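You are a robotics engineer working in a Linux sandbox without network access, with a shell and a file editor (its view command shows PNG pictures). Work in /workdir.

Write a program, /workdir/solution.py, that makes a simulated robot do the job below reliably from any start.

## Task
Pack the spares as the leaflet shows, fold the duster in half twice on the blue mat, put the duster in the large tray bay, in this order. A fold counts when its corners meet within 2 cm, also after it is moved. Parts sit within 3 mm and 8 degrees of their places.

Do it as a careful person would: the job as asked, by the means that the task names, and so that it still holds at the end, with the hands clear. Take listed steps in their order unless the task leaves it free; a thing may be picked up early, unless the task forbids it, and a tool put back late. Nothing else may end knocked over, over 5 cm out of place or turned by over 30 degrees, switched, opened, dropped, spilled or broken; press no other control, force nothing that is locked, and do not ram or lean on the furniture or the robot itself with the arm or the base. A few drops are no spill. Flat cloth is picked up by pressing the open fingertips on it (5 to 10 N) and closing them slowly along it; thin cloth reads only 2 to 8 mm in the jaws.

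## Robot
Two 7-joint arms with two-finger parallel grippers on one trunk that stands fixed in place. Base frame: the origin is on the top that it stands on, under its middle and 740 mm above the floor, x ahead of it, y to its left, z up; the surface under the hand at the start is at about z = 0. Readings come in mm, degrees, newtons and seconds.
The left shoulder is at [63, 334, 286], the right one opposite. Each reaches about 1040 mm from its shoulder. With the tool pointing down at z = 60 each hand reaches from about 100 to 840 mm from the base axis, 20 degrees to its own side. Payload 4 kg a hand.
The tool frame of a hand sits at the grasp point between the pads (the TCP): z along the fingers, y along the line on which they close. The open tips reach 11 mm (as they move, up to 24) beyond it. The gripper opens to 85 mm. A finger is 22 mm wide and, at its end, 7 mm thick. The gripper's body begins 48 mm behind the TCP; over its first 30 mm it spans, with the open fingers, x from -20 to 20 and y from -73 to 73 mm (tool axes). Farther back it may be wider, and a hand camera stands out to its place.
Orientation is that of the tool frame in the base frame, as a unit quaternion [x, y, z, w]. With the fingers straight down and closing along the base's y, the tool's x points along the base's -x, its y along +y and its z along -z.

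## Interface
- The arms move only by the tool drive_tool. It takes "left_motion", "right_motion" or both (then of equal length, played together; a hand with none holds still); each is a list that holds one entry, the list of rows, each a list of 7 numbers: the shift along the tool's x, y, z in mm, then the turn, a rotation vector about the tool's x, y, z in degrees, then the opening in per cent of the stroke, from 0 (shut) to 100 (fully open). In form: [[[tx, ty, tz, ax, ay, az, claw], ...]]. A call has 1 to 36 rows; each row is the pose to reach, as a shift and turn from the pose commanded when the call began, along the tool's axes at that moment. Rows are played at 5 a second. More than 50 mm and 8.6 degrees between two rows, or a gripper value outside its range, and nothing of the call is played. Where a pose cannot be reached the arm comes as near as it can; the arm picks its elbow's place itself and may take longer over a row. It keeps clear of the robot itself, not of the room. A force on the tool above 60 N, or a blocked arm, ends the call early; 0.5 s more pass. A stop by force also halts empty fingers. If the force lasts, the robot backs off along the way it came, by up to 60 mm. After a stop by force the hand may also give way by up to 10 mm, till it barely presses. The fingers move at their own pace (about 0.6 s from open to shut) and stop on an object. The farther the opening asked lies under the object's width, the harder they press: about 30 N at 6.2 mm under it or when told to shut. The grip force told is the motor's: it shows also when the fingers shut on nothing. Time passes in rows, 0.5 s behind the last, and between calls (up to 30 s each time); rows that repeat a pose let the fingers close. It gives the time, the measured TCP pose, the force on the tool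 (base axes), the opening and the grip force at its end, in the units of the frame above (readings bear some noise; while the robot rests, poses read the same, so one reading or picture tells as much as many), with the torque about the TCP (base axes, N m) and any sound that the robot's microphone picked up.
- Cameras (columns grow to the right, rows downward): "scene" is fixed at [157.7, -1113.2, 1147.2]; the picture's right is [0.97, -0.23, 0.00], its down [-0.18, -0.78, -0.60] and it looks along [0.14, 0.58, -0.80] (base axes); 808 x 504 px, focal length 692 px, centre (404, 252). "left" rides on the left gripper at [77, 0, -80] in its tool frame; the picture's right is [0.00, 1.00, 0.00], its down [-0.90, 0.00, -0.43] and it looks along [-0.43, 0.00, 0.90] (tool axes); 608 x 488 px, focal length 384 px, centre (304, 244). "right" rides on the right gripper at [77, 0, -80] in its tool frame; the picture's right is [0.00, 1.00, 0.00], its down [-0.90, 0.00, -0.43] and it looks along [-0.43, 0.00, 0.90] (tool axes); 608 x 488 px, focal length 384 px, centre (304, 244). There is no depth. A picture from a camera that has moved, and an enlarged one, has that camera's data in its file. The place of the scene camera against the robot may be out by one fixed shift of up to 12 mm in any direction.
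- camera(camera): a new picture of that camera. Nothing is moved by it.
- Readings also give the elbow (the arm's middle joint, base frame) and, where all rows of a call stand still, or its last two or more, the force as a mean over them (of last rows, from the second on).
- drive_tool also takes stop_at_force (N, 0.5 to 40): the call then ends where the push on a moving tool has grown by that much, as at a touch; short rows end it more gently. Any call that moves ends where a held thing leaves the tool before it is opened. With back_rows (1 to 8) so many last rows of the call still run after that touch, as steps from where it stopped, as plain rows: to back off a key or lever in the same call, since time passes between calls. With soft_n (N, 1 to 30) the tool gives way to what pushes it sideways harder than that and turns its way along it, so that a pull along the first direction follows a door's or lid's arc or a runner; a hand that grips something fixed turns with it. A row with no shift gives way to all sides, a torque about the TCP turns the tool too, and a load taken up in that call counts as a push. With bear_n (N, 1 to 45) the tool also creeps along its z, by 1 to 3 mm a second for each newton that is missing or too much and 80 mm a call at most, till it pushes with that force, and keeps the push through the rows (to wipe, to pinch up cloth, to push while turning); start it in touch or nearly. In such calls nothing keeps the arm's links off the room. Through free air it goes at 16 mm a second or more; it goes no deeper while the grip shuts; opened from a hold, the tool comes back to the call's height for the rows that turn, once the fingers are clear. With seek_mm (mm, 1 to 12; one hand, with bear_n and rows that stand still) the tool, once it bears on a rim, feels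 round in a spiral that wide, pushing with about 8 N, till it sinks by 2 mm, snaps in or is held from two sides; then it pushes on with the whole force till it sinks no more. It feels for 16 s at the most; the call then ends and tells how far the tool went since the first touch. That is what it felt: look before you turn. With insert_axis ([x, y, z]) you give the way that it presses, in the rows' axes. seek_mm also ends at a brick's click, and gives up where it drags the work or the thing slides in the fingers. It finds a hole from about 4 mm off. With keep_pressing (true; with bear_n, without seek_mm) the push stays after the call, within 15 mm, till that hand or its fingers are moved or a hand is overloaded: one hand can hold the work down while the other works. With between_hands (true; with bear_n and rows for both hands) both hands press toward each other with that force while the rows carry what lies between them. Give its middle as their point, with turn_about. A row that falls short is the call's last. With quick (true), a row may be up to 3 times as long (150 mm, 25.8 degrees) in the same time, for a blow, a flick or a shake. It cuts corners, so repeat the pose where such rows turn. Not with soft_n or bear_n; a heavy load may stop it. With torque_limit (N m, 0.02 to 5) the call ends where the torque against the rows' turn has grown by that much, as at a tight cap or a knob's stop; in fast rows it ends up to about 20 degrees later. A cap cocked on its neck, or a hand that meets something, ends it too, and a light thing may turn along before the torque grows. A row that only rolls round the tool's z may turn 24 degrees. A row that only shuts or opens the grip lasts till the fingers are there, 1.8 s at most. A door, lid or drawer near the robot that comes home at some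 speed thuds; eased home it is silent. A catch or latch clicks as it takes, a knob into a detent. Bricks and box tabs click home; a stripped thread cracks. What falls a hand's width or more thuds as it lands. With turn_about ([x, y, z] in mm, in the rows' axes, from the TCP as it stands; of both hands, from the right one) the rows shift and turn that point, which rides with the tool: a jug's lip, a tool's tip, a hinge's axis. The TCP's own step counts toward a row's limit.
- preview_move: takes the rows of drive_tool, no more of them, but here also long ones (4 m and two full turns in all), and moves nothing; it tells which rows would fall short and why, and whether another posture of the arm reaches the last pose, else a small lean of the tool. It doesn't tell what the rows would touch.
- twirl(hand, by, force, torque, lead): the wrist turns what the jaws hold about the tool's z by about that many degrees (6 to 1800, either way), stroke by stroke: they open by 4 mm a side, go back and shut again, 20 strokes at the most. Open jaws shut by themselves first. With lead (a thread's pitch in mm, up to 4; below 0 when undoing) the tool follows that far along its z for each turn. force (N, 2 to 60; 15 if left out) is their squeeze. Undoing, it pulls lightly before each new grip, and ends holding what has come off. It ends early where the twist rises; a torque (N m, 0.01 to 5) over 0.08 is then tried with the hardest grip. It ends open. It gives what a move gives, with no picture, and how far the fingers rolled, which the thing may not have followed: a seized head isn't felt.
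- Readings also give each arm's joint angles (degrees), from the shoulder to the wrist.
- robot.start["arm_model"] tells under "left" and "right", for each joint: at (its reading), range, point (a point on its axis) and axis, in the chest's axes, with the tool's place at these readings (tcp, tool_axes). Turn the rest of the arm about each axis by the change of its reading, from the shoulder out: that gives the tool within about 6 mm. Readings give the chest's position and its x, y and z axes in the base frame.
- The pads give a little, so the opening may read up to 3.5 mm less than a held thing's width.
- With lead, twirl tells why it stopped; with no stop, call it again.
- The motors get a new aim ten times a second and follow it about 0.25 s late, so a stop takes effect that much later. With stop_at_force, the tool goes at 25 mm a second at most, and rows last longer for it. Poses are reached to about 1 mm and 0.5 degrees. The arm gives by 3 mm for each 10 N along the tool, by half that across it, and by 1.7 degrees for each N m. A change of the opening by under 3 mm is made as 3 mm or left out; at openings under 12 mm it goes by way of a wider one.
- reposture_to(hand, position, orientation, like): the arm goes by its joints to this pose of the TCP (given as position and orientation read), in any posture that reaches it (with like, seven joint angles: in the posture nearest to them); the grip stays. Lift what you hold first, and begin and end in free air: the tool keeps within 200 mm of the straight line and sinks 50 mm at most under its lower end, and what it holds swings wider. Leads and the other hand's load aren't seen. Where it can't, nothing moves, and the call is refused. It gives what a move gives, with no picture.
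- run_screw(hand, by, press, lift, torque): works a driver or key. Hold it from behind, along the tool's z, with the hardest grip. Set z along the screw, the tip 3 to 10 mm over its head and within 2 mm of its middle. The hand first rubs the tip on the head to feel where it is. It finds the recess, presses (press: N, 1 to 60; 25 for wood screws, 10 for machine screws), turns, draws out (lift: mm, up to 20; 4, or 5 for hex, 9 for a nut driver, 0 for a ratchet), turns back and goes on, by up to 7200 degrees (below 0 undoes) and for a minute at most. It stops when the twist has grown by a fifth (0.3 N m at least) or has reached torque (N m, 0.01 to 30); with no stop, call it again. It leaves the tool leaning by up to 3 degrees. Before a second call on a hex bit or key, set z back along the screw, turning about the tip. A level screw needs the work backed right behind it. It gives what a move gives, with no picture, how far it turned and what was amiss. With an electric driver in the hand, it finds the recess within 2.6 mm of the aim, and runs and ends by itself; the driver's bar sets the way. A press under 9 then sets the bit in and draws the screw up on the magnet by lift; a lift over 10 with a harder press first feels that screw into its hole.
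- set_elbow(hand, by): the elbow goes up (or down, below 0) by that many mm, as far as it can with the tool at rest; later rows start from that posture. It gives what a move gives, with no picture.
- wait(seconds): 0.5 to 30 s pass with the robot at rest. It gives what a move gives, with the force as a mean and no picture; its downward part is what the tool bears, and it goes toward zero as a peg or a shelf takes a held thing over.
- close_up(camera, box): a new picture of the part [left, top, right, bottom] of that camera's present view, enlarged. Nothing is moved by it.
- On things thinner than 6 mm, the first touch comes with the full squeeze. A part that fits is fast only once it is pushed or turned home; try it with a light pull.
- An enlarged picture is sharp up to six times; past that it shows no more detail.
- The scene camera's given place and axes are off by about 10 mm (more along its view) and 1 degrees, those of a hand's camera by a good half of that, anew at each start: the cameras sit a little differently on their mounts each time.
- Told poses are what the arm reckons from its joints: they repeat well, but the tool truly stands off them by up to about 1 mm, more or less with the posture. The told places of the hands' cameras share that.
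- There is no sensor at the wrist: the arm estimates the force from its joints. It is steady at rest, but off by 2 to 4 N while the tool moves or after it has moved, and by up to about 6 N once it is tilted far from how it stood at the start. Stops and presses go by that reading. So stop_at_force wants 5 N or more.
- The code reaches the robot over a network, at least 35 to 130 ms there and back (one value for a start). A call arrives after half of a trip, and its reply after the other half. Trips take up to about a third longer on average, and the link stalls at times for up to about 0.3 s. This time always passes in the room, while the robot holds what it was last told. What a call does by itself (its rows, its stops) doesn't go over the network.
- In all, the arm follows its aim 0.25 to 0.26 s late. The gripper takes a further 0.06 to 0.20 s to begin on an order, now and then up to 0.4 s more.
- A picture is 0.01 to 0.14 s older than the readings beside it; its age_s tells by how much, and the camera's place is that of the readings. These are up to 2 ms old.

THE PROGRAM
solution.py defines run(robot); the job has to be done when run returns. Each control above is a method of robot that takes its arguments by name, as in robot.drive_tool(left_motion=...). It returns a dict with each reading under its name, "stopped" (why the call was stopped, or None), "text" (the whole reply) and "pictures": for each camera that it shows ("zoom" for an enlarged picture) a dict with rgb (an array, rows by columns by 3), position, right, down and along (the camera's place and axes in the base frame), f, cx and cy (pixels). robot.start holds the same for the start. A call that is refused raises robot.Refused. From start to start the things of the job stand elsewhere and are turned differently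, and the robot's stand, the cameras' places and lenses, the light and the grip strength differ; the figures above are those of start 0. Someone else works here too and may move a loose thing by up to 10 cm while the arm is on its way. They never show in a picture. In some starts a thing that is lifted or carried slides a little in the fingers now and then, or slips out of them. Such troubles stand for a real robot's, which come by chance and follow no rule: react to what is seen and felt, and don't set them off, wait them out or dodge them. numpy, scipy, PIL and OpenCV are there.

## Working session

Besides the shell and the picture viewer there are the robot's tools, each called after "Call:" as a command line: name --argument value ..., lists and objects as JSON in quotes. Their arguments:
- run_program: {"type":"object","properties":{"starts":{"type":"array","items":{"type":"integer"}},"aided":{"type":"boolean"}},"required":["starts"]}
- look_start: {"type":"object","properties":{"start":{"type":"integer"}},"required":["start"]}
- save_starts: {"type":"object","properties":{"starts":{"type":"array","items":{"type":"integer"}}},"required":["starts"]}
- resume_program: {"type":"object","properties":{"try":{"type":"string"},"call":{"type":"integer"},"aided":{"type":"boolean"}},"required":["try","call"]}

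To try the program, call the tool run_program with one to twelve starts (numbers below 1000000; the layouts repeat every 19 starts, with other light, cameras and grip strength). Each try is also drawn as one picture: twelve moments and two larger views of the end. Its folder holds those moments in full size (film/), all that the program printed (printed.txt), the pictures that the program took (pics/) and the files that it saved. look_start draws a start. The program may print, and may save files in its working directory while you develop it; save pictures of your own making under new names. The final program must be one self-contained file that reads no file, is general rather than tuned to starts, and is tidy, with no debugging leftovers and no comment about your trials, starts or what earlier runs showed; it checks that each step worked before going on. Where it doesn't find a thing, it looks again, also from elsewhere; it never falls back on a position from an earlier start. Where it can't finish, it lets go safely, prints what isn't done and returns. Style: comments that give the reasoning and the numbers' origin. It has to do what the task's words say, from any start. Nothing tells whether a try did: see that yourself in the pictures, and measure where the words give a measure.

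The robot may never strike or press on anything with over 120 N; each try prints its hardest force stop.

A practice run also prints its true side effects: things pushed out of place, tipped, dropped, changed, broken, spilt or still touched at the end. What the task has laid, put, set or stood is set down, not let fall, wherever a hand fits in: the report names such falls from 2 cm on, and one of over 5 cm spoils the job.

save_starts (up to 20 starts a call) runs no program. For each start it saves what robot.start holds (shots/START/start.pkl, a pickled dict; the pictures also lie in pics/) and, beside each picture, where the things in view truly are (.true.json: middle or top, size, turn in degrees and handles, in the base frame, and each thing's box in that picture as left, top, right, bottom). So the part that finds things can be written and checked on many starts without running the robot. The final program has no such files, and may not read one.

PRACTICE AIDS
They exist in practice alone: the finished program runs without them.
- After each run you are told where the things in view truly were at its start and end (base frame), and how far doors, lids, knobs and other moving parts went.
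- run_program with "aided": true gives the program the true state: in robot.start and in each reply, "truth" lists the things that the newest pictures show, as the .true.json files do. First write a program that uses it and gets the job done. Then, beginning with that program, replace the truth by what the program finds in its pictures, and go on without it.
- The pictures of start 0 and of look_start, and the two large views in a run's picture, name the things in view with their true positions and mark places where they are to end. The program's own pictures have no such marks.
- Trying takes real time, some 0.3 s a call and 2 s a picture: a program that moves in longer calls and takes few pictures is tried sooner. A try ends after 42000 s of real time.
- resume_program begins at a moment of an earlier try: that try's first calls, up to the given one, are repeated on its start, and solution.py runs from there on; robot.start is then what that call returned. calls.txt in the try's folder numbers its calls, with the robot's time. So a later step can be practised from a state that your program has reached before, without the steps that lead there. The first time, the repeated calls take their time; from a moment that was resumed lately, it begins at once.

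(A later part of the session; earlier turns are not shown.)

```bash
cd /workdir && cat dev/src/a_head.py dev/src/b_see.py dev/src/c_move.py
```

```text
"""Pack the spares, fold the duster twice on the mat and lay it in the large tray bay.

Lengths are in mm and angles in degrees. Sizes of the things are their catalogue sizes;
where the things stand is always read from the pictures of the two hand cameras.
"""
import cv2
import numpy as np
from scipy import ndimage
from scipy.optimize import least_squares
from scipy.spatial.transform import Rotation

HANDS = ("left", "right")
UP = np.array([0.0, 0.0, 1.0])
STROKE = 85.0                              # full opening of the jaws
CAMERA_AT = np.array([77.0, 0.0, -80.0])   # hand camera in the tool frame
CAMERA_TILT = 25.5                         # its axis against the tool's: asin(0.43)
WRIST = 310.0                              # TCP to the centre of the wrist
SHOULDER = {"left": np.array([63.0, 334, 286]), "right": np.array([63.0, -334, 286])}
FOLDED_ARM = 262.0                         # least shoulder-to-wrist span the elbow allows

# The tray in its own frame: u along the rows of holders, v from the bay to the holders.
TRAY_HALF = (113.0, 165.0)
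TRAY_FLOOR, TRAY_RIM = 4.0, 24.0
BAY_CENTRE = (0.0, -64.0)
DIVIDER = 31.0                             # v of the wall between the bay and the holders
RING_TOP, RING_WALL = 20.0, 3.0
MAT_HALF, MAT_TOP = 190.0, 3.0
DUSTER = 270.0                             # side of the open duster


class Spare:
    """A part. `bands` are its stretches as (colour, width, (from height, to height)), the telling one
    first; `tips` is the height above its foot at which the fingertips hold it; `seat` is its holder
    in the tray frame and `holder` that holder's colour."""

    def __init__(self, name, size, height, bands, tips, seat, holder):
        self.name, self.size, self.height, self.bands = name, size, height, bands
        self.tips, self.seat, self.holder = tips, seat, holder
        self.colour, _, self.band = bands[0]
        self.boxy = size[0] != size[1]
        self.two_headed = bands[0][0] == bands[-1][0]   # both ends look alike from afar
        self.radius = np.hypot(*size) / 2 if self.boxy else size[0] / 2
        self.play = 1.0 if self.boxy else 1.5     # between it and its holder, each side
        self.skin, self.normals, self.paint = self.sample()
        self.colours = np.array([colour for colour, _, _ in bands])[self.paint]

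    def sample(self):
        """Some 300 evenly spread points of the surface, with their normals and their band's number."""
        x, y, z = grid = np.mgrid[-20:20, -20:20, -2:66] + 0.5
        solid = np.zeros(x.shape, int)
        for k, (_, width, (low, high)) in enumerate(self.bands):
            across = (abs(x) < width / 2) & (abs(y) < self.size[1] / 2) if self.boxy else np.hypot(x, y) < width / 2
            solid[across & (low < z) & (z < high)] = k + 1
        slope = -np.array(np.gradient(ndimage.gaussian_filter(np.float32(solid > 0), 1.0)))
        shell = np.flatnonzero((solid > 0) & ~ndimage.binary_erosion(solid > 0))
        chosen = np.random.default_rng(0).permutation(shell)[:300]
        normals = slope.reshape(3, -1).T[chosen]
        normals /= np.linalg.norm(normals, axis=1, keepdims=True) + 1e-9
        return grid.reshape(3, -1).T[chosen] + normals / 2, normals, solid.ravel()[chosen] - 1


def nozzle(colour, u):
    return Spare(colour + " nozzle", (18, 18), 46, ((colour, 18, (13, 31)), ("amber", 18, (0, 13))), 19, (u, 65), colour)


# In the order of the leaflet's steps 2 to 7, each with the holder that the leaflet shows.
SPARES = (
    Spare("oil dropper", (30, 30), 74, (("amber", 30, (1, 47)), ("amber", 23, (47, 52)), ("plain", 16, (52, 64))),
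          26, (-81, 129), "amber"),
    Spare("grease pot", (36, 36), 32, (("blue", 36, (24, 32)), ("plain", 34, (0, 24))), 20, (-27, 129), "blue"),
    Spare("test wire spool", (33, 33), 34, (("black", 33, (32, 34)), ("copper", 30, (2, 32)), ("black", 33, (0, 2))),
          20, (27, 129), "brown"),
    Spare("fuse pack", (36, 22), 32, (("plain", 36, (0, 32)),), 19, (81, 129), "bright"),
    Spare("spare sensor", (22, 22), 46, (("black", 22, (36, 46)), ("plain", 21, (0, 36))), 22, (81, 65), "black"),
    nozzle("green", 27), nozzle("yellow", -27), nozzle("red", -81),
)
RINGED = tuple(s for s in SPARES if s.holder in ("amber", "blue", "green", "yellow", "red"))   # these mark the tray


class Trouble(Exception):
    """A step that could not be finished."""


def heading(angle):
    a = np.radians(angle)
    return np.array([np.cos(a), np.sin(a), 0.0])


def bearing(d):
    return np.degrees(np.arctan2(d[1], d[0]))


def wrap(angle, period=360.0):
    return (angle + period / 2) % period - period / 2


def unit(d):
    return d / max(np.linalg.norm(d), 1e-9)


def at_height(p, z):
    return np.array([p[0], p[1], z], float)


class Frame:
    """A place and a turn on the table; calling it maps (u, v, z) to the base frame."""

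    def __init__(self, centre, yaw):
        self.centre, self.yaw = at_height(centre, 0), float(yaw)
        self.u, self.v = heading(yaw), heading(yaw + 90)

    def __call__(self, u, v, z=0.0):
        u, v, z = (np.asarray(x, float)[..., None] for x in (u, v, z))
        return self.centre + u * self.u + v * self.v + z * UP

    def local(self, p):
        d = np.asarray(p, float)[..., :2] - self.centre[:2]
        return np.stack([d @ self.u[:2], d @ self.v[:2]], -1)


# --------------------------------------------------------------------------- pictures

def soft(margin, width):
    return np.clip(0.5 + margin / width, 0, 1).astype(np.float32)


class View:
    """A hand camera's picture with its corrected pose and white-balanced colour ratios."""

    def __init__(self, picture, mount=np.zeros(6), white=np.ones(3)):
        self.rgb = np.asarray(picture["rgb"], np.float32)
        self.f = picture["f"]
        self.middle = np.array([picture["cx"], picture["cy"]]) - 0.5
        axes = np.array([picture[k] for k in ("right", "down", "along")], float).T
        self.told = np.array(picture["position"], float), Rotation.from_matrix(axes).as_matrix()
        self.set_mount(mount)
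        self.set_white(white)

    def set_mount(self, mount):
        place, axes = self.told
        self.place = place + axes @ mount[:3]
        self.axes = axes @ Rotation.from_rotvec(mount[3:], degrees=True).as_matrix()

    def set_white(self, white):
        # Log ratios don't change with exposure or shade; the 6 counts tame the grain in the dark.
        logs = np.log(cv2.GaussianBlur(self.rgb, (0, 0), 0.7) / np.float32(white) + 6)
        self.rg, self.bg = logs[..., 0] - logs[..., 1], logs[..., 2] - logs[..., 1]
        self.light = logs[..., 1]
        self.maps = {}

    def project(self, points):
        q = (np.asarray(points, float) - self.place) @ self.axes
        return q[..., :2] / np.maximum(q[..., 2:], 1.0) * self.f + self.middle

    def hit(self, pixels, z):
        """Where the rays of these pixels meet the level z."""
        n = (np.asarray(pixels, float) - self.middle) / self.f
        rays = np.concatenate([n, np.ones_like(n[..., :1])], -1) @ self.axes.T
        return self.place + rays * ((z - self.place[2]) / np.minimum(rays[..., 2:], -1e-3))

    def plan(self, image, frame, z, half, step, outside=0.0):
        """`image` redrawn as a map of the level z: index [i, j] is (u, v) = (i, j) * step - half."""
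        g = np.arange(-half, half + step / 2, step)
        px = self.project(frame(g[:, None], g[None, :], z)).astype(np.float32)
        return cv2.remap(image, px[..., 0], px[..., 1], cv2.INTER_LINEAR, borderValue=outside)

    def colour(self, name):
        """How much each pixel has that colour, 0 to 1. The limits lie midway between the colour
        and what surrounds it: wood has rg 0.23 and bg -0.39, the tray 0 and 0, the mat -0.28 and 0.24."""
        if name not in self.maps:
            rg, bg = self.rg, self.bg
            rule = {
                "red": lambda: soft(rg - 0.6, 0.4) * soft(bg + 0.55, 0.15),
                "green": lambda: soft(-0.22 - rg, 0.4) * soft(-0.18 - bg, 0.15),
                "blue": lambda: soft(bg - 0.3, 0.35),
                "yellow": lambda: soft(-0.74 - bg, 0.45) * soft(0.36 - rg, 0.1),
                "amber": lambda: soft(rg - bg - 0.95, 0.4) * soft(0.56 - rg, 0.1) * soft(rg - 0.2, 0.1),
                "copper": lambda: soft(rg - 0.5, 0.2) * soft(-0.5 - bg, 0.3),
                "brown": lambda: soft(rg - 0.17, 0.25) * soft(-0.3 - self.shade(), 0.2),
                "black": lambda: soft(-0.9 - self.shade(), 0.35) * soft(0.3 - abs(rg), 0.15) * soft(0.4 - abs(bg), 0.2),
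                # Steel and white plastic: the tray, which sets the white balance, is 0.12 bluer than they are.
                "plain": lambda: np.maximum(self.colour("bright") * soft(rg - bg - 0.01, 0.04), soft(0.5 - rg + bg, 0.15)
                                            * soft(cv2.GaussianBlur(rg - bg, (0, 0), 1.5) - 0.06, 0.06) * soft(self.shade() + 1, 0.3)),
                "white": lambda: self.pale(0.19) * soft(self.shade() + 0.14, 0.15),
                "bright": lambda: self.pale(0.19) * soft(self.shade() - 0.1, 0.1),
                "wood": lambda: soft(0.11 - abs(rg - 0.24), 0.04) * soft(0.16 - abs(bg + 0.42), 0.06),
                "mat": lambda: soft(bg - rg - 0.1, 0.5),
                "orange": lambda: soft(rg - 0.42, 0.2) * soft(rg - bg - 0.7, 0.2),   # the duster has rg 0.6, bg -1
            }
            self.maps[name] = rule[name]()
        return self.maps[name]

    def pale(self, limit):
        return soft(limit - abs(self.bg), 0.2) * soft(limit - 0.02 - abs(self.rg), 0.1)

    def shade(self):
        """Log lightness against the tray's floor (wood is 0.22 darker), as the exposure changes with the view."""
        if "shade" not in self.maps:
            grey = (abs(self.rg) < 0.03) & (abs(self.bg) < 0.04) & (self.light > np.median(self.light) - 0.3)
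            wood = self.colour("wood") > 0.5
            level = np.percentile(self.light[grey], 70) if grey.mean() > 0.08 else \
                np.median(self.light[wood]) + 0.22 if wood.mean() > 0.02 else np.median(self.light)
            self.maps["shade"] = self.light - level
        return self.maps["shade"]

    def outline(self, centre, size, band, yaw=0.0):
        """Pixel outline of an upright cylinder (equal sizes) or box between two heights."""
        if size[0] == size[1]:
            a = np.linspace(0, 2 * np.pi, 40, endpoint=False)
            u, v = np.cos(a), np.sin(a)
        else:
            u, v = np.array([1, 1, -1, -1]), np.array([1, -1, -1, 1])
        frame = Frame(centre, yaw)
        rims = [frame(u * size[0] / 2, v * size[1] / 2, z) for z in band]
        return cv2.convexHull(self.project(np.concatenate(rims)).astype(np.float32))[:, 0]

    def match(self, likeness, shape, centre, z, reach):
        """Slide a silhouette over a colour map. `shape(paint, centre)` gives its inside and the part
        that may have any colour. Returns the best centre and the contrast to the fringe (1 is perfect)."""
        centre, quality = at_height(centre, z), 0.0
        for _ in range(2):
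            px = self.project(centre)
            scale = self.f / max((centre - self.place) @ self.axes[:, 2], 40.0)
            half, slide = int(44 * scale) + 4, int(reach * scale) + 2
            corner = np.round(px).astype(int) - half
            if not (0 <= px[0] < likeness.shape[1] and 0 <= px[1] < likeness.shape[0]):
                return centre, 0.0

            def paint(polygon):
                fine = np.zeros((8 * half + 4, 8 * half + 4), np.uint8)
                cv2.fillConvexPoly(fine, np.round(((polygon - corner + 0.5) * 4 - 0.5) * 16).astype(np.int32), 1, shift=4)
                return fine

            inside, free = shape(paint, centre)
            fringe = (cv2.distanceTransform(1 - inside, cv2.DIST_L2, 3) < max(10 * scale, 8)) & (inside == 0)
            inside, fringe = (np.float32(m & (free == 0)) for m in (inside > 0, fringe))
            kernel = inside / max(inside.sum(), 1) - fringe / max(fringe.sum(), 1)
            kernel = 16 * cv2.resize(kernel, (2 * half + 1,) * 2, interpolation=cv2.INTER_AREA)
            pad = half + slide + 1
            x, y = corner - slide + pad
            window = np.pad(likeness, pad)[y:y + 2 * (half + slide) + 1, x:x + 2 * (half + slide) + 1]
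            score = cv2.matchTemplate(window, kernel, cv2.TM_CCORR)
            smooth = cv2.GaussianBlur(score, (0, 0), 0.8)
            i, j = np.array(np.unravel_index(smooth[1:-1, 1:-1].argmax(), (2 * slide - 1,) * 2)) + 1
            vertex = [0.5 * (a - c) / min(a - 2 * b + c, -1e-6) for a, b, c in (smooth[i, j - 1:j + 2], smooth[i - 1:i + 2, j])]
            centre = self.hit(px + np.array([j, i]) - slide + np.clip(vertex, -1, 1), z)
            quality, reach = float(score[i, j]), 2.0
        return centre, quality

    def holder(self, spare, tray, reach):
        """Centre and quality of the empty holder of a part."""
        inner = np.array(spare.size) + 2 * spare.play
        # Of the white frame only the top is lighter than the floor.
        band = (RING_TOP, RING_TOP) if spare.boxy else (TRAY_FLOOR, RING_TOP)

        def shape(paint, c):
            low, high = (paint(self.outline(c, inner, [z], tray.yaw)) for z in band)
            return paint(self.outline(c, inner + 2 * RING_WALL, band, tray.yaw)) - (low & high), 0 * low

        # On the grey floor half of a ring's own tint is enough to tell it.
        tint = {"amber": -0.45 - self.bg, "yellow": -0.55 - self.bg, "red": self.rg - 0.5}
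        likeness = soft(tint[spare.holder], 0.5) if spare.holder in tint else self.colour(spare.holder)
        return self.match(likeness, shape, tray(*spare.seat), np.mean(band), reach)

    def part(self, spare, near, reach, seated=False):
        """Foot, turn (None if it shows none) and quality of a part standing at the height of `near`."""
        floor = near[2]
        band = floor + np.array((spare.height,) * 2 if spare.boxy else spare.band)
        likeness = self.colour("white" if spare.boxy else spare.colour)
        # Cap, tip or label cover a part of the colour: (width, heights) of what to leave out.
        cover = {"amber": (18, (47, 62)), "blue": (27, (32,)), "black": (1, (34,)), "plain": (12, (32,))}
        width, heights = cover.get(spare.colour, (9, (31, 38)))

        def fit(centre, yaw, reach):
            def shape(paint, c):
                inside = paint(self.outline(c, spare.size, band, yaw))
                free = paint(self.outline(c, (width, width), np.array(heights) + floor))
                if seated:   # the holder has the part's colour, so leave it out too
                    outer = np.array(spare.size) + 2 * (spare.play + RING_WALL + 1)
                    free |= paint(self.outline(c, outer, (floor, RING_TOP), yaw)) & (1 - inside)
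                return inside, free
            return self.match(likeness, shape, centre, band.mean(), reach)

        if spare.boxy:
            # Its sides are white too, but lie in half shade: keep what is nearly as light as the top.
< truncated lines 286-340 >
...np.array(np.unravel_index(score.argmax(), score.shape)) * step - half))
                best = (score.max(), Frame(rows - 97 * heading(yaw + 90), yaw))
        return best[1] if best[0] > 1.0 else None   # at least two or three rings agree

    def mat(self):
        """The mat's frame, to within a quarter turn, from where blue ends in a square; None if it doesn't show."""
        frame, half, step = Frame(self.hit(self.middle, MAT_TOP), 0), 500, 5.0
        blue = self.plan(self.colour("mat"), frame, MAT_TOP, half, step)
        best = (0.0, None)
        for yaw in range(0, 90, 2):
            beyond = abs(Frame((0, 0), yaw).local(np.dstack(np.mgrid[-62:63, -62:63] * step))).max(axis=2) - MAT_HALF
            on, off = (np.float32(abs(beyond - side) < 12) for side in (-12, 12))
            score = cv2.filter2D(blue, -1, on / on.sum() - off / off.sum(), borderType=cv2.BORDER_CONSTANT)
            if score.max() > best[0]:
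                best = (score.max(), Frame(frame(*(np.array(np.unravel_index(score.argmax(), score.shape)) * step - half)), yaw))
        return best[1] if best[0] > 0.35 else None   # more than one side agrees

    def mat_edge(self, side, reach):
        """Pixels of the mat's edge that the frame `side` points at, wherever wood adjoins it."""
        along, out = np.meshgrid(np.arange(-180, 181, 15), np.arange(-reach, reach + 0.1, 0.5), indexing="ij")
        px = self.project(side(MAT_HALF + out, along, MAT_TOP)).astype(np.float32)
        blue, wood, red = (cv2.remap(image, px[..., 0], px[..., 1], cv2.INTER_LINEAR)
                           for image in (self.colour("mat"), self.colour("wood"), self.rgb[..., 0].copy()))
        clear = (blue[:, :3].mean(axis=1) > 0.8) & (wood[:, -3:].mean(axis=1) > 0.4)
        rise = np.maximum(np.gradient(red, axis=1), 0) ** 3 + 1e-9
        return self.project(side(MAT_HALF + (rise * out).sum(axis=1) / rise.sum(axis=1), along[:, 0], MAT_TOP))[clear]


def fit_mount(views, misses, frame, mount):
    """Bundle adjustment: the camera's error on its mount and a thing's frame that together explain
    where it showed. `misses(frame)` gives what is left unexplained, in pixels."""
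    def residuals(x):
        for view in views:
            view.set_mount(x[:6])
        # Weak priors: a mount is out by about 6 mm (more along the view) and 0.6 degrees; marks are read to 0.3 px.
        return np.concatenate(misses(Frame(x[6:8], x[8])) + [0.3 * x[:6] / (6, 6, 15, 0.6, 0.6, 0.6)])

    x = least_squares(residuals, np.r_[mount, frame.centre[:2], frame.yaw], method="lm").x
    x = least_squares(residuals, x, loss="soft_l1", f_scale=0.4).x
    return x[:6], Frame(x[6:8], x[8]), float(np.median(np.abs(residuals(x)[:-6])))


def fit_pose(spare, views, known, colour, seeds, rounds=9, crowd=1500):
    """Foot, rotation and quality (0 to 1) of a part that may lie any way: a crowd of guesses, each
    with its stretch of that `colour` at one of `seeds`, is bred toward the pose whose surface best covers
    its colours in all views. `known(view)` masks what else may have those colours."""
    rng = np.random.default_rng(0)
    proofs = []
    for view in views:
        proof = np.array([2 * view.colour(band[0]) - 1 for band in spare.bands])
        proofs.append(np.pad(np.where(known(view) & (proof > 0), 0.2 * proof, proof), ((0, 0), (1, 1), (1, 1))))
    pivot = spare.skin[spare.colours == colour, 2].mean() * UP
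    telling = (spare.colours == spare.colour) | (spare.colours == "copper")

    def rate(places, turns):
        matrices = turns.as_matrix().transpose(0, 2, 1)
        points, normals = places[:, None] + (spare.skin - pivot) @ matrices, spare.normals @ matrices
        agreed = matched = shown = 0.0
        for view, proof in zip(views, proofs):
            ray = view.place - places
            facing = np.maximum(normals @ (ray / np.linalg.norm(ray, axis=1, keepdims=True))[..., None], 0)[..., 0]
            px = np.clip(np.round(view.project(points)).astype(int) + 1, 0, np.array(proof.shape[:0:-1]) - 1)
            votes = facing * proof[spare.paint, px[..., 1], px[..., 0]]
            agreed += votes.sum(axis=1) / len(views)
            matched += np.maximum(votes, 0) @ telling
            shown += facing @ telling
        # It can't reach into the table, and of two poses that look alike it is in the lower, resting one.
        sunk = np.maximum(-points[..., 2].min(axis=1), 0)
        upward = abs(matrices[:, :, 2])
        resting = upward.max(axis=1) if spare.boxy else np.maximum(upward[:, 2], np.hypot(upward[:, 0], upward[:, 1]))
        merit = agreed - 2 * sunk - 0.15 * points[..., 2].mean(axis=1) + 5 * resting ** 60
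        return merit, matched / (shown + 1)

    places = seeds[rng.integers(len(seeds), size=crowd)]
    # Two thirds of the guesses begin standing or lying flat, the rest anyhow.
    tilts = np.c_[rng.uniform(0, 360, crowd), 90 * rng.integers(3, size=crowd), 90 * rng.integers(2, size=crowd)]
    tilts[::3, 1:] = rng.uniform(0, 180, tilts[::3, 1:].shape)
    turns = Rotation.from_euler("ZYZ", tilts, degrees=True)
    for k in range(rounds):
        merit, quality = rate(places, turns)
        # Fewer and fewer parents, so that a pose and its reverse both get their chance.
        best = np.argsort(-merit)[:max(4, crowd // 8 >> k)]
        result = places[best[0]] - turns[best[0]].apply(pivot), turns[best[0]], float(quality[best[0]])
        parents = best[np.arange(crowd) % len(best)]
        spread = 0.75 ** k * rng.normal(size=(2, crowd, 3)) * rng.random((2, crowd, 1))
        spread[1, rng.random(crowd) < 0.5, :2] = 0   # half of the children only swivel
        spread[:, :len(best)] = 0
        places = places[parents] + 7 * spread[0]
        turns = Rotation.from_rotvec(35 * spread[1], degrees=True) * turns[parents]
    return result


# --------------------------------------------------------------------------- motion

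def tip_length(gap):
    """How far the fingertips stand beyond the TCP: the linkage draws them back as the jaws open."""
    return float(np.interp(gap, (0, 20, 45, 60, STROKE), (24, 24, 21.5, 18, 11)))


class Pose:
    """A TCP pose. At yaw 0 the jaws close along the base's y, and the camera is always on the side
    yaw + 180. `lean` is a level vector: where the fingers point, and by how many degrees off plumb.
    The wrists can turn from yaw -30 to 300, so yaws are never wrapped."""

    def __init__(self, place, yaw, lean=np.zeros(3), gap=None):
        self.place, self.yaw, self.lean, self.gap = np.array(place, float), yaw, np.array(lean, float), gap

    @property
    def turn(self):
        tip = Rotation.from_rotvec(np.cross(self.lean, UP), degrees=True)
        return tip * Rotation.from_euler("z", self.yaw, degrees=True) * Rotation.from_quat([0, 1, 0, 0])

    def but(self, **changes):
        return Pose(**{**vars(self), **changes})

    def shifted(self, d):
        return self.but(place=self.place + d)

    def toward(self, other, t):
        mix = [a + t * (b - a) for a, b in zip((self.place, self.yaw, self.lean), (other.place, other.yaw, other.lean))]
        return Pose(*mix, other.gap)

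    def eased(self, hand, way=None):
        """Near its own foot the arm can't hold the tool plumb, as the elbow folds only so far. Lean the
        fingers toward `way` (by default toward the foot) until the wrist is far enough out."""
        way = unit(at_height(SHOULDER[hand] - self.place, 0)) if way is None else way
        for extra in np.arange(0, 45, 0.5):
            pose = self.but(lean=self.lean + extra * way)
            if np.linalg.norm(pose.place - pose.turn.apply(WRIST * UP) - SHOULDER[hand]) >= FOLDED_ARM:
                break
        return pose

    @staticmethod
    def of_tips(tips, yaw, lean, gap):
        """The pose that has the middle between the fingertips at `tips`."""
        pose = Pose(tips, yaw, lean, gap)
        return pose.shifted(-pose.turn.apply(tip_length(gap) * UP))

    @staticmethod
    def looking(target, distance, yaw, slant=0.0, gap=0.0):
        """The pose whose camera looks at `target`, `slant` degrees off straight down."""
        pose = Pose(target, yaw, (CAMERA_TILT - slant) * heading(yaw + 180), gap)
        axis = np.array([-np.sin(np.radians(CAMERA_TILT)), 0, np.cos(np.radians(CAMERA_TILT))])
        return pose.shifted(-pose.turn.apply(distance * axis + CAMERA_AT))


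class Arms:
    """Absolute moves on top of drive_tool, whose rows count from the pose last commanded."""

    def __init__(self, robot):
        self.robot, self.now = robot, robot.start
        self.aim, self.unsure = {}, set()
        for hand in HANDS:
            self.aim[hand] = self.measured(hand, 0.0).but(gap=min(self.width(hand), STROKE))

    def measured(self, hand, near=None):
        turn = Rotation.from_quat(self.now[hand + "_orientation"])
        axis = turn.apply(UP)
        lean = unit(at_height(axis, 0)) * np.degrees(np.arccos(np.clip(-axis[2], -1, 1)))
        yaw = bearing((Rotation.from_rotvec(np.cross(UP, lean), degrees=True) * turn).apply([-1, 0, 0]))
        near = self.aim[hand].yaw if near is None else near
        gap = self.aim[hand].gap if hand in self.aim else None
        return Pose(self.now[hand + "_position"], near + wrap(yaw - near), lean, gap)

    def width(self, hand):
        return self.now[hand + "_gripper_width"]

    def force(self, hand):
        return np.array(self.now[hand + "_contact_force"], float)

    def motions(self, rows):
        """{hand: [Pose, ...]} as the robot takes it: along the tool's axes, from the pose last commanded."""
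        motions = {}
        for hand, poses in rows.items():
            back = self.aim[hand].turn.inv()
            motions[hand + "_motion"] = [[
                [*back.apply(p.place - self.aim[hand].place).tolist(),
                 *(back * p.turn).as_rotvec(degrees=True).tolist(),
                 float(np.clip((p.gap or 0) / STROKE * 100, 0, 100))] for p in poses]]
        return motions

    def can(self, rows):
        """Whether the arms could pass through {hand: [Pose, ...]}, by the robot's own reckoning."""
        return "fall short" not in self.robot.preview_move(**self.motions(rows))["text"]

    def play(self, rows, **options):
        """Drive through {hand: [Pose, ...]}. True if every row was played and reached."""
        for first in range(0, len(next(iter(rows.values()))), 36):
            chunk = {hand: poses[first:first + 36] for hand, poses in rows.items()}
            self.now = self.robot.drive_tool(**self.motions(chunk), **options)
            done = not self.now["stopped"]
            for hand, poses in chunk.items():
                self.aim[hand] = poses[-1]
                there = self.measured(hand)
                off = np.linalg.norm(there.place - poses[-1].place)
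                twist = np.degrees((there.turn.inv() * poses[-1].turn).magnitude())
                loaded = np.linalg.norm(self.force(hand)) > 5
                # After a stop or a press the robot's aim is only roughly known, and a loaded arm gives:
                # take the reading for it, and once more when the hand is next in free air.
                if self.now["stopped"] or "bear_n" in options or off > 8 or twist > 3:
                    self.aim[hand] = there
                    self.unsure.add(hand)
                    done = done and ("bear_n" in options or (off < 15 and twist < 5))
                elif not loaded and (hand in self.unsure or off > 2.5 or twist > 1):
                    self.aim[hand] = there
                    self.unsure.discard(hand)
            if not done:
                return False
        return True

    def go(self, step=45.0, ease=None, **ways):
        """Straight lines through the waypoints given as left= and right=, `step` mm a row. Other
        keywords go to drive_tool. A waypoint without a gap keeps the jaws as they are."""
        options = {k: ways.pop(k) for k in list(ways) if k not in HANDS}
        ways = {hand: way if isinstance(way, list) else [way] for hand, way in ways.items()}
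        rows = {hand: [self.aim[hand]] for hand in ways}
        for goals in zip(*ways.values()):
            legs = {}
            for hand, goal in zip(ways, goals):
                start = rows[hand][-1]
                legs[hand] = start, goal.but(gap=start.gap if goal.gap is None else goal.gap).eased(hand, ease)
            # A row may turn by 8.6 degrees; 6.5 leaves room for the easing on the way.
            count = int(np.ceil(max(max(np.linalg.norm(a.place - b.place) / step,
                                        (abs(a.yaw - b.yaw) + np.linalg.norm(a.lean - b.lean)) / 6.5, 0.1)
                                    for a, b in legs.values())))
            while True:
                new = {hand: [a] + [a.toward(b, k / count).eased(hand, ease) for k in range(1, count + 1)]
                       for hand, (a, b) in legs.items()}
                jerk = max((p.turn.inv() * q.turn).magnitude() for r in new.values() for p, q in zip(r, r[1:]))
                if np.degrees(jerk) < 8.3 or count > 100:
                    break
                count += 1 + count // 4
            for hand in ways:
                rows[hand] += new[hand][1:]
        return self.play({hand: r[1:] for hand, r in rows.items()}, **options)

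    def reposture(self, hand, pose, joints):
        """Go there by the joints, into the posture nearest to these angles, if the robot finds a way."""
        try:
            self.now = self.robot.reposture_to(hand=hand, position=pose.place.tolist(),
                                               orientation=pose.turn.as_quat().tolist(), like=joints)
        except self.robot.Refused:
            return
        self.aim[hand] = self.measured(hand, pose.yaw)

    def settle(self, hand, pose):
        """Go there and take out what the joints' friction leaves over, about a millimetre."""
        self.go(30.0, **{hand: pose})
        for _ in range(2):
            there = self.measured(hand)
            if np.linalg.norm((there.place - pose.place)[:2]) < 0.4:
                break
            self.aim[hand] = there
            self.go(**{hand: pose})

    def jaws(self, steps=1, **gaps):
        self.play({hand: [self.aim[hand].but(gap=self.aim[hand].gap + (gap - self.aim[hand].gap) * k / steps)
                          for k in range(1, steps + 1)] for hand, gap in gaps.items()})

    def lift(self, z, *hands, step=30.0):
        """Straight up to that height, for those of the hands that are lower."""
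        ways = {h: self.aim[h].but(place=at_height(self.aim[h].place, z)) for h in hands if self.aim[h].place[2] < z}
        return self.go(step, **ways) if ways else True

    def touch(self, hand, depth, force=5.0):
        """Sink by `depth` at most, until something is felt. True if it was."""
        self.go(3.0, stop_at_force=force, **{hand: self.aim[hand].shifted(-depth * UP)})
        return "force" in (self.now["stopped"] or "")
```

```bash
cd /workdir && sed -n 44,245p dev/src/g_fold.py
```

```text
            if outline.area:
                return outline
            self.bench.park(hand)
        raise Trouble("the duster was not found")

    # ---- taking hold

    def reach(self, hand, tips, yaw, gap=0.0, way=None):
        """The pose with the fingertips at `tips`, leaning toward `way` as much as the arm needs. By
        default that is along the fingers' width, so that both of them touch."""
        if way is None:
            way = heading(yaw) * np.sign(heading(yaw) @ (SHOULDER[hand] - tips))
        pose = Pose.of_tips(tips, yaw, 0 * UP, gap)
        for _ in range(3):
            pose = Pose.of_tips(tips, yaw, Pose(pose.place, yaw).eased(hand, way).lean, gap)
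        return pose

    def strain(self, hand, grip):
        """How awkward a grip is, from 0 on; infinite if the hand would be too near the tray or the leaflet."""
        u, v = self.mat.local(grip.place)
        lean = np.linalg.norm(grip.lean)
        clear = u < 188 and v < (220 if u > -20 else 300) and lean < 36 and np.hypot(*grip.place[:2]) > 80
        return lean / 100 + max(abs(grip.yaw - 110) - 60, 0) / 200 if clear else np.inf

    def corner_grip(self, hand, outline, corner, toward):
        """Jaws across the hem that runs from this corner toward the other hand, the outer finger off the cloth."""
        hem = unit(sum(corner.edges)) if corner.angle < 60 else max(corner.edges, key=lambda edge: edge @ toward)
        hem = hem if hem @ toward > 0.7 else toward
        frame = Frame(corner.place, bearing(hem))
        along, across = frame.local(outline.points).T
        under = across[(abs(along - INSET) < 8) & (abs(across) < 45)]
        side = np.sign(frame.v @ (outline.middle - corner.place))
        # 6 mm inside the hem; a tip that is narrower than the jaws is taken by its middle.
        if len(under) == 0:
            offset = 0.0
        elif np.ptp(under) > 6 and (abs(along - INSET)[abs(across) < 45] < 2).sum() > 5 and np.ptp(under) < 34:
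            offset = (under.max() + under.min()) / 2
        else:
            offset = side * (np.percentile(side * under, 15) + 6)
        yaw = bearing(hem if hand == "left" else -hem) + 180
        return self.reach(hand, frame(INSET, offset, CLOTH_TOP), 135 + wrap(yaw - 135), PINCH)

    def holding(self, *hands):
        return all(self.arms.width(hand) > 1.0 for hand in hands)   # empty jaws read 0

    def pinch(self, grips):
        """Press the open fingertips on the cloth and shut them slowly."""
        arms = self.arms
        if not arms.go(**{hand: grip.shifted(85 * UP) for hand, grip in grips.items()}):
            return False
        arms.go(15.0, **{hand: grip.shifted(18 * UP) for hand, grip in grips.items()})
        for hand in grips:
            for _ in range(2):
                if arms.force(hand)[2] < 3.5:
                    arms.touch(hand, arms.aim[hand].place[2] - grips[hand].place[2] + 9)
        for _ in range(3):   # cloth that slides from under a finger ends the call, as if it had been dropped
            wide = max(arms.width(hand) for hand in grips)
            if wide < 13 or arms.play({hand: [arms.aim[hand].but(gap=gap) for gap in closing(wide)] for hand in grips}, bear_n=7):
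                break
        log("  pinched", *[(h[0], round(arms.measured(h).place[2]), arms.width(h)) for h in grips])
        return self.holding(*grips)

    def let_go(self, *hands, gap=36.0):
        self.arms.jaws(3, **{hand: gap for hand in hands})
        self.arms.lift(130, *hands, step=15.0)

    def ready(self):
        """Poses from which the hands can get to any grips side by side."""
        return {"left": Pose(self.mat(-80, 100, 220), self.yaw), "right": Pose(self.mat(160, 100, 220), self.yaw)}

    def abreast(self, us, path):
        """Poses that take the fingertips of the hands, each at its u, along a path of (v, z)."""
        return {hand: [self.reach(hand, self.mat(u, v, z), self.yaw, way=-self.mat.v) for v, z in path] for hand, u in us.items()}

    def track(self, us, path, step=20.0):
        return self.arms.go(step, -self.mat.v, **self.abreast(us, path))

    def raising(self, grips, us, z):
        """Poses from two grips up to the height z over the mat's middle. The hands swing round each
        other, since on straight lines they could come too close."""
        starts = {hand: grip.shifted(60 * UP).but(gap=0.0) for hand, grip in grips.items()}
        ends = self.abreast(us, [(100, z)])
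        rows = {hand: [starts[hand]] for hand in HANDS}
        for t in (0.25, 0.5, 0.75, 1.0):
            left, right = (starts[hand].toward(ends[hand][0], t) for hand in HANDS)
            line = right.place - left.place
            apart = unit(line) * max(us["right"] - us["left"] - np.linalg.norm(line), 0) / 2
            rows["left"].append(left.shifted(-apart).eased("left"))
            rows["right"].append(right.shifted(apart).eased("right"))
        return rows

    @staticmethod
    def stations(grips, beyond):
        """The hands' u that keep their distance, with `beyond` mm of cloth outside the right one."""
        span = min(np.hypot(*(grips["right"].place - grips["left"].place)[:2]), WIDEST)
        return {"left": RIGHT_HEM - beyond - span, "right": RIGHT_HEM - beyond}

    # ---- spreading

    def rate(self, corner):
        def among(places):
            return any(np.hypot(*(corner.place - p)[:2]) < 35 for p in places)
        return corner.clean + 0.2 * (corner.angle < 100) + 0.4 * among(self.sure) - 0.3 * among(self.used)

    def best_pair(self, outline):
        """The two places most likely to be the ends of one hem, and the grips for them; None if there are none."""
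        plans = []
        for left, right in outline.pairs():
            span = np.linalg.norm(right.place - left.place)
            toward = unit(right.place - left.place)
            # The arms can cross only a little. Two doubled corners would just keep the folds between them.
            if span > ABREAST + 2 * INSET and toward[1] < 0.5 and max(left.clean, right.clean) > 0.55:
                grips = {"left": self.corner_grip("left", outline, left, toward),
                         "right": self.corner_grip("right", outline, right, -toward)}
                merit = self.rate(left) + self.rate(right) - sum(self.strain(*g) for g in grips.items())
                merit += (span < DUSTER + 15) * (0.3 + 0.5 * outline.straight(left.place, right.place))
                plans.append((merit, (left, right), grips))
        for merit, pair, grips in sorted((p for p in plans if p[0] > -np.inf), key=lambda plan: -plan[0])[:8]:
            up = self.raising(grips, self.stations(grips, INSET + pair[1].short), 290)
            if self.arms.can({hand: [self.ready()[hand], grip.shifted(85 * UP), grip] + up[hand] for hand, grip in grips.items()}):
                log(" pair", merit, *[c.clean for c in pair], *[c.short for c in pair], *[self.mat.local(g.place) for g in grips.values()],
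                    *[round(g.yaw) for g in grips.values()], np.linalg.norm(grips["right"].lean))
                return pair, grips
            log(" cannot", merit, *[self.mat.local(g.place) for g in grips.values()])
        return None

    def lay_out(self, beyond, onward, stretch):
        """Hang the duster from both hands and lay it out toward the far (1) or near (-1) side of the mat."""
        mat, arms = self.mat, self.arms
        us = self.stations(arms.aim, beyond)
        arms.go(25.0, **self.raising(arms.aim, us, 290))
        room = us["left"] - (us["right"] - WIDEST)
        if stretch and room > 15 and self.holding(*HANDS):
            # A stop at 5 N comes some 15 mm after the cloth is taut, as the arms give.
            arms.go(5.0, left=arms.aim["left"].shifted(-room * mat.u), stop_at_force=5)
            us["left"] = min(us["left"], mat.local(arms.aim["left"].place)[0] + 15)
            log("  taut", us["right"] - us["left"], arms.now["stopped"] and "stop", arms.force("left") @ mat.u)
        first, last = (NEAR_HEM - 10, FAR_HEM - 15) if onward > 0 else (FAR_HEM, NEAR_HEM + 15)
        self.track(us, [(first, 290), (first, 262)], 25.0)
        # If a hand loses the cloth the call ends; the other still has to lay it down.
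        for _ in HANDS:
            if self.track(us, [(last - 70 * onward, 70), (last, 12)], 15.0):
                break
        log("  held", arms.width("left"), arms.width("right"))
        self.let_go(*HANDS)
        self.used = [mat(us["left"] - INSET, last + 15 * onward), mat(RIGHT_HEM, last + 15 * onward)]
        self.drawn = onward * mat.v

    def hang_out(self, outline, pair, grips):
        left, right = (corner.place for corner in pair)
        # It leaves the jaws cleanly only if it trails on the side where it lay when they took it. That
        # matters once it is nearly flat; till then it is laid outward, where its next corners are best reached.
        beyond = np.cross(right - left, outline.middle - left)[2] > 0
        onward = -1 if beyond and outline.area > 0.7 * DUSTER ** 2 and min(c.clean for c in pair) > 0.6 else 1
        self.arms.go(**self.ready())
        self.sure, self.used = [], [left, right]
        if self.pinch(grips):
            self.lay_out(INSET + pair[1].short, onward, stretch=not outline.straight(left, right))
        else:
            self.let_go(*HANDS)

    def drag_out(self, outline):
        """Begin afresh: hang the duster from one hand by its top layer and draw it out along the mat. What
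        trails farthest is a corner. Hung from that as well, it shows the next corner along a hem."""
        mat, arms = self.mat, self.arms
        plans = []
        for corner in outline.corners():
            inward = unit(sum(corner.edges))
            for hand in HANDS:
                grip = self.reach(hand, corner.place + 40 * inward, 135 + wrap(bearing(inward) - 45, 180), PINCH)
                plans.append((self.rate(corner) - self.strain(hand, grip) - (hand == "right"), hand, grip, corner))
        for _, hand, grip, corner in sorted(plans, key=lambda plan: -plan[0]):
            self.bench.park("left" if hand == "right" else "right")
            if arms.can({hand: [grip.shifted(85 * UP), grip]}):
                break
        log(" drag", hand, mat.local(grip.place), grip.yaw)
        self.sure, self.used = [], [corner.place]
        if self.pinch({hand: grip}):
            start, end = (mat(150, 40, 400), mat(-140, 180, 40)) if hand == "left" else (mat(-90, 130, 400), mat(150, 110, 40))
            arms.lift(250, hand, step=25.0)
            arms.go(25.0, **{hand: Pose(start, self.yaw)})
            arms.go(20.0, **{hand: Pose(end, self.yaw)})
            self.used, self.drawn = [], unit(at_height(end - start, 0))
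            if hand == "left" and self.holding(hand):
                outline = self.view_tail()
                tail = min(outline.corners() if outline.area else [], key=lambda c: c.place @ self.drawn, default=None)
                if tail is not None:
                    grip = self.corner_grip("right", outline, tail, unit(at_height(end - tail.place, 0)))
                    log(" tail", mat.local(grip.place), grip.yaw, np.linalg.norm(grip.lean))
                    if self.strain("right", grip) < np.inf and arms.can({"right": [grip.shifted(85 * UP), grip]}):
                        if self.pinch({"right": grip}):
                            self.lay_out(INSET, 1, stretch=True)
                            self.sure = self.used[1:]
                            return
                        self.let_go("right")
        self.let_go(hand)

    def view_tail(self):
        return Outline(self.bench.look("right", Pose.looking(self.mat(20, 100), 420, self.yaw, 20)), CLOTH_TOP)

    def lies_flat(self, outline):
        quad = outline.quad(self.mat.yaw)
```

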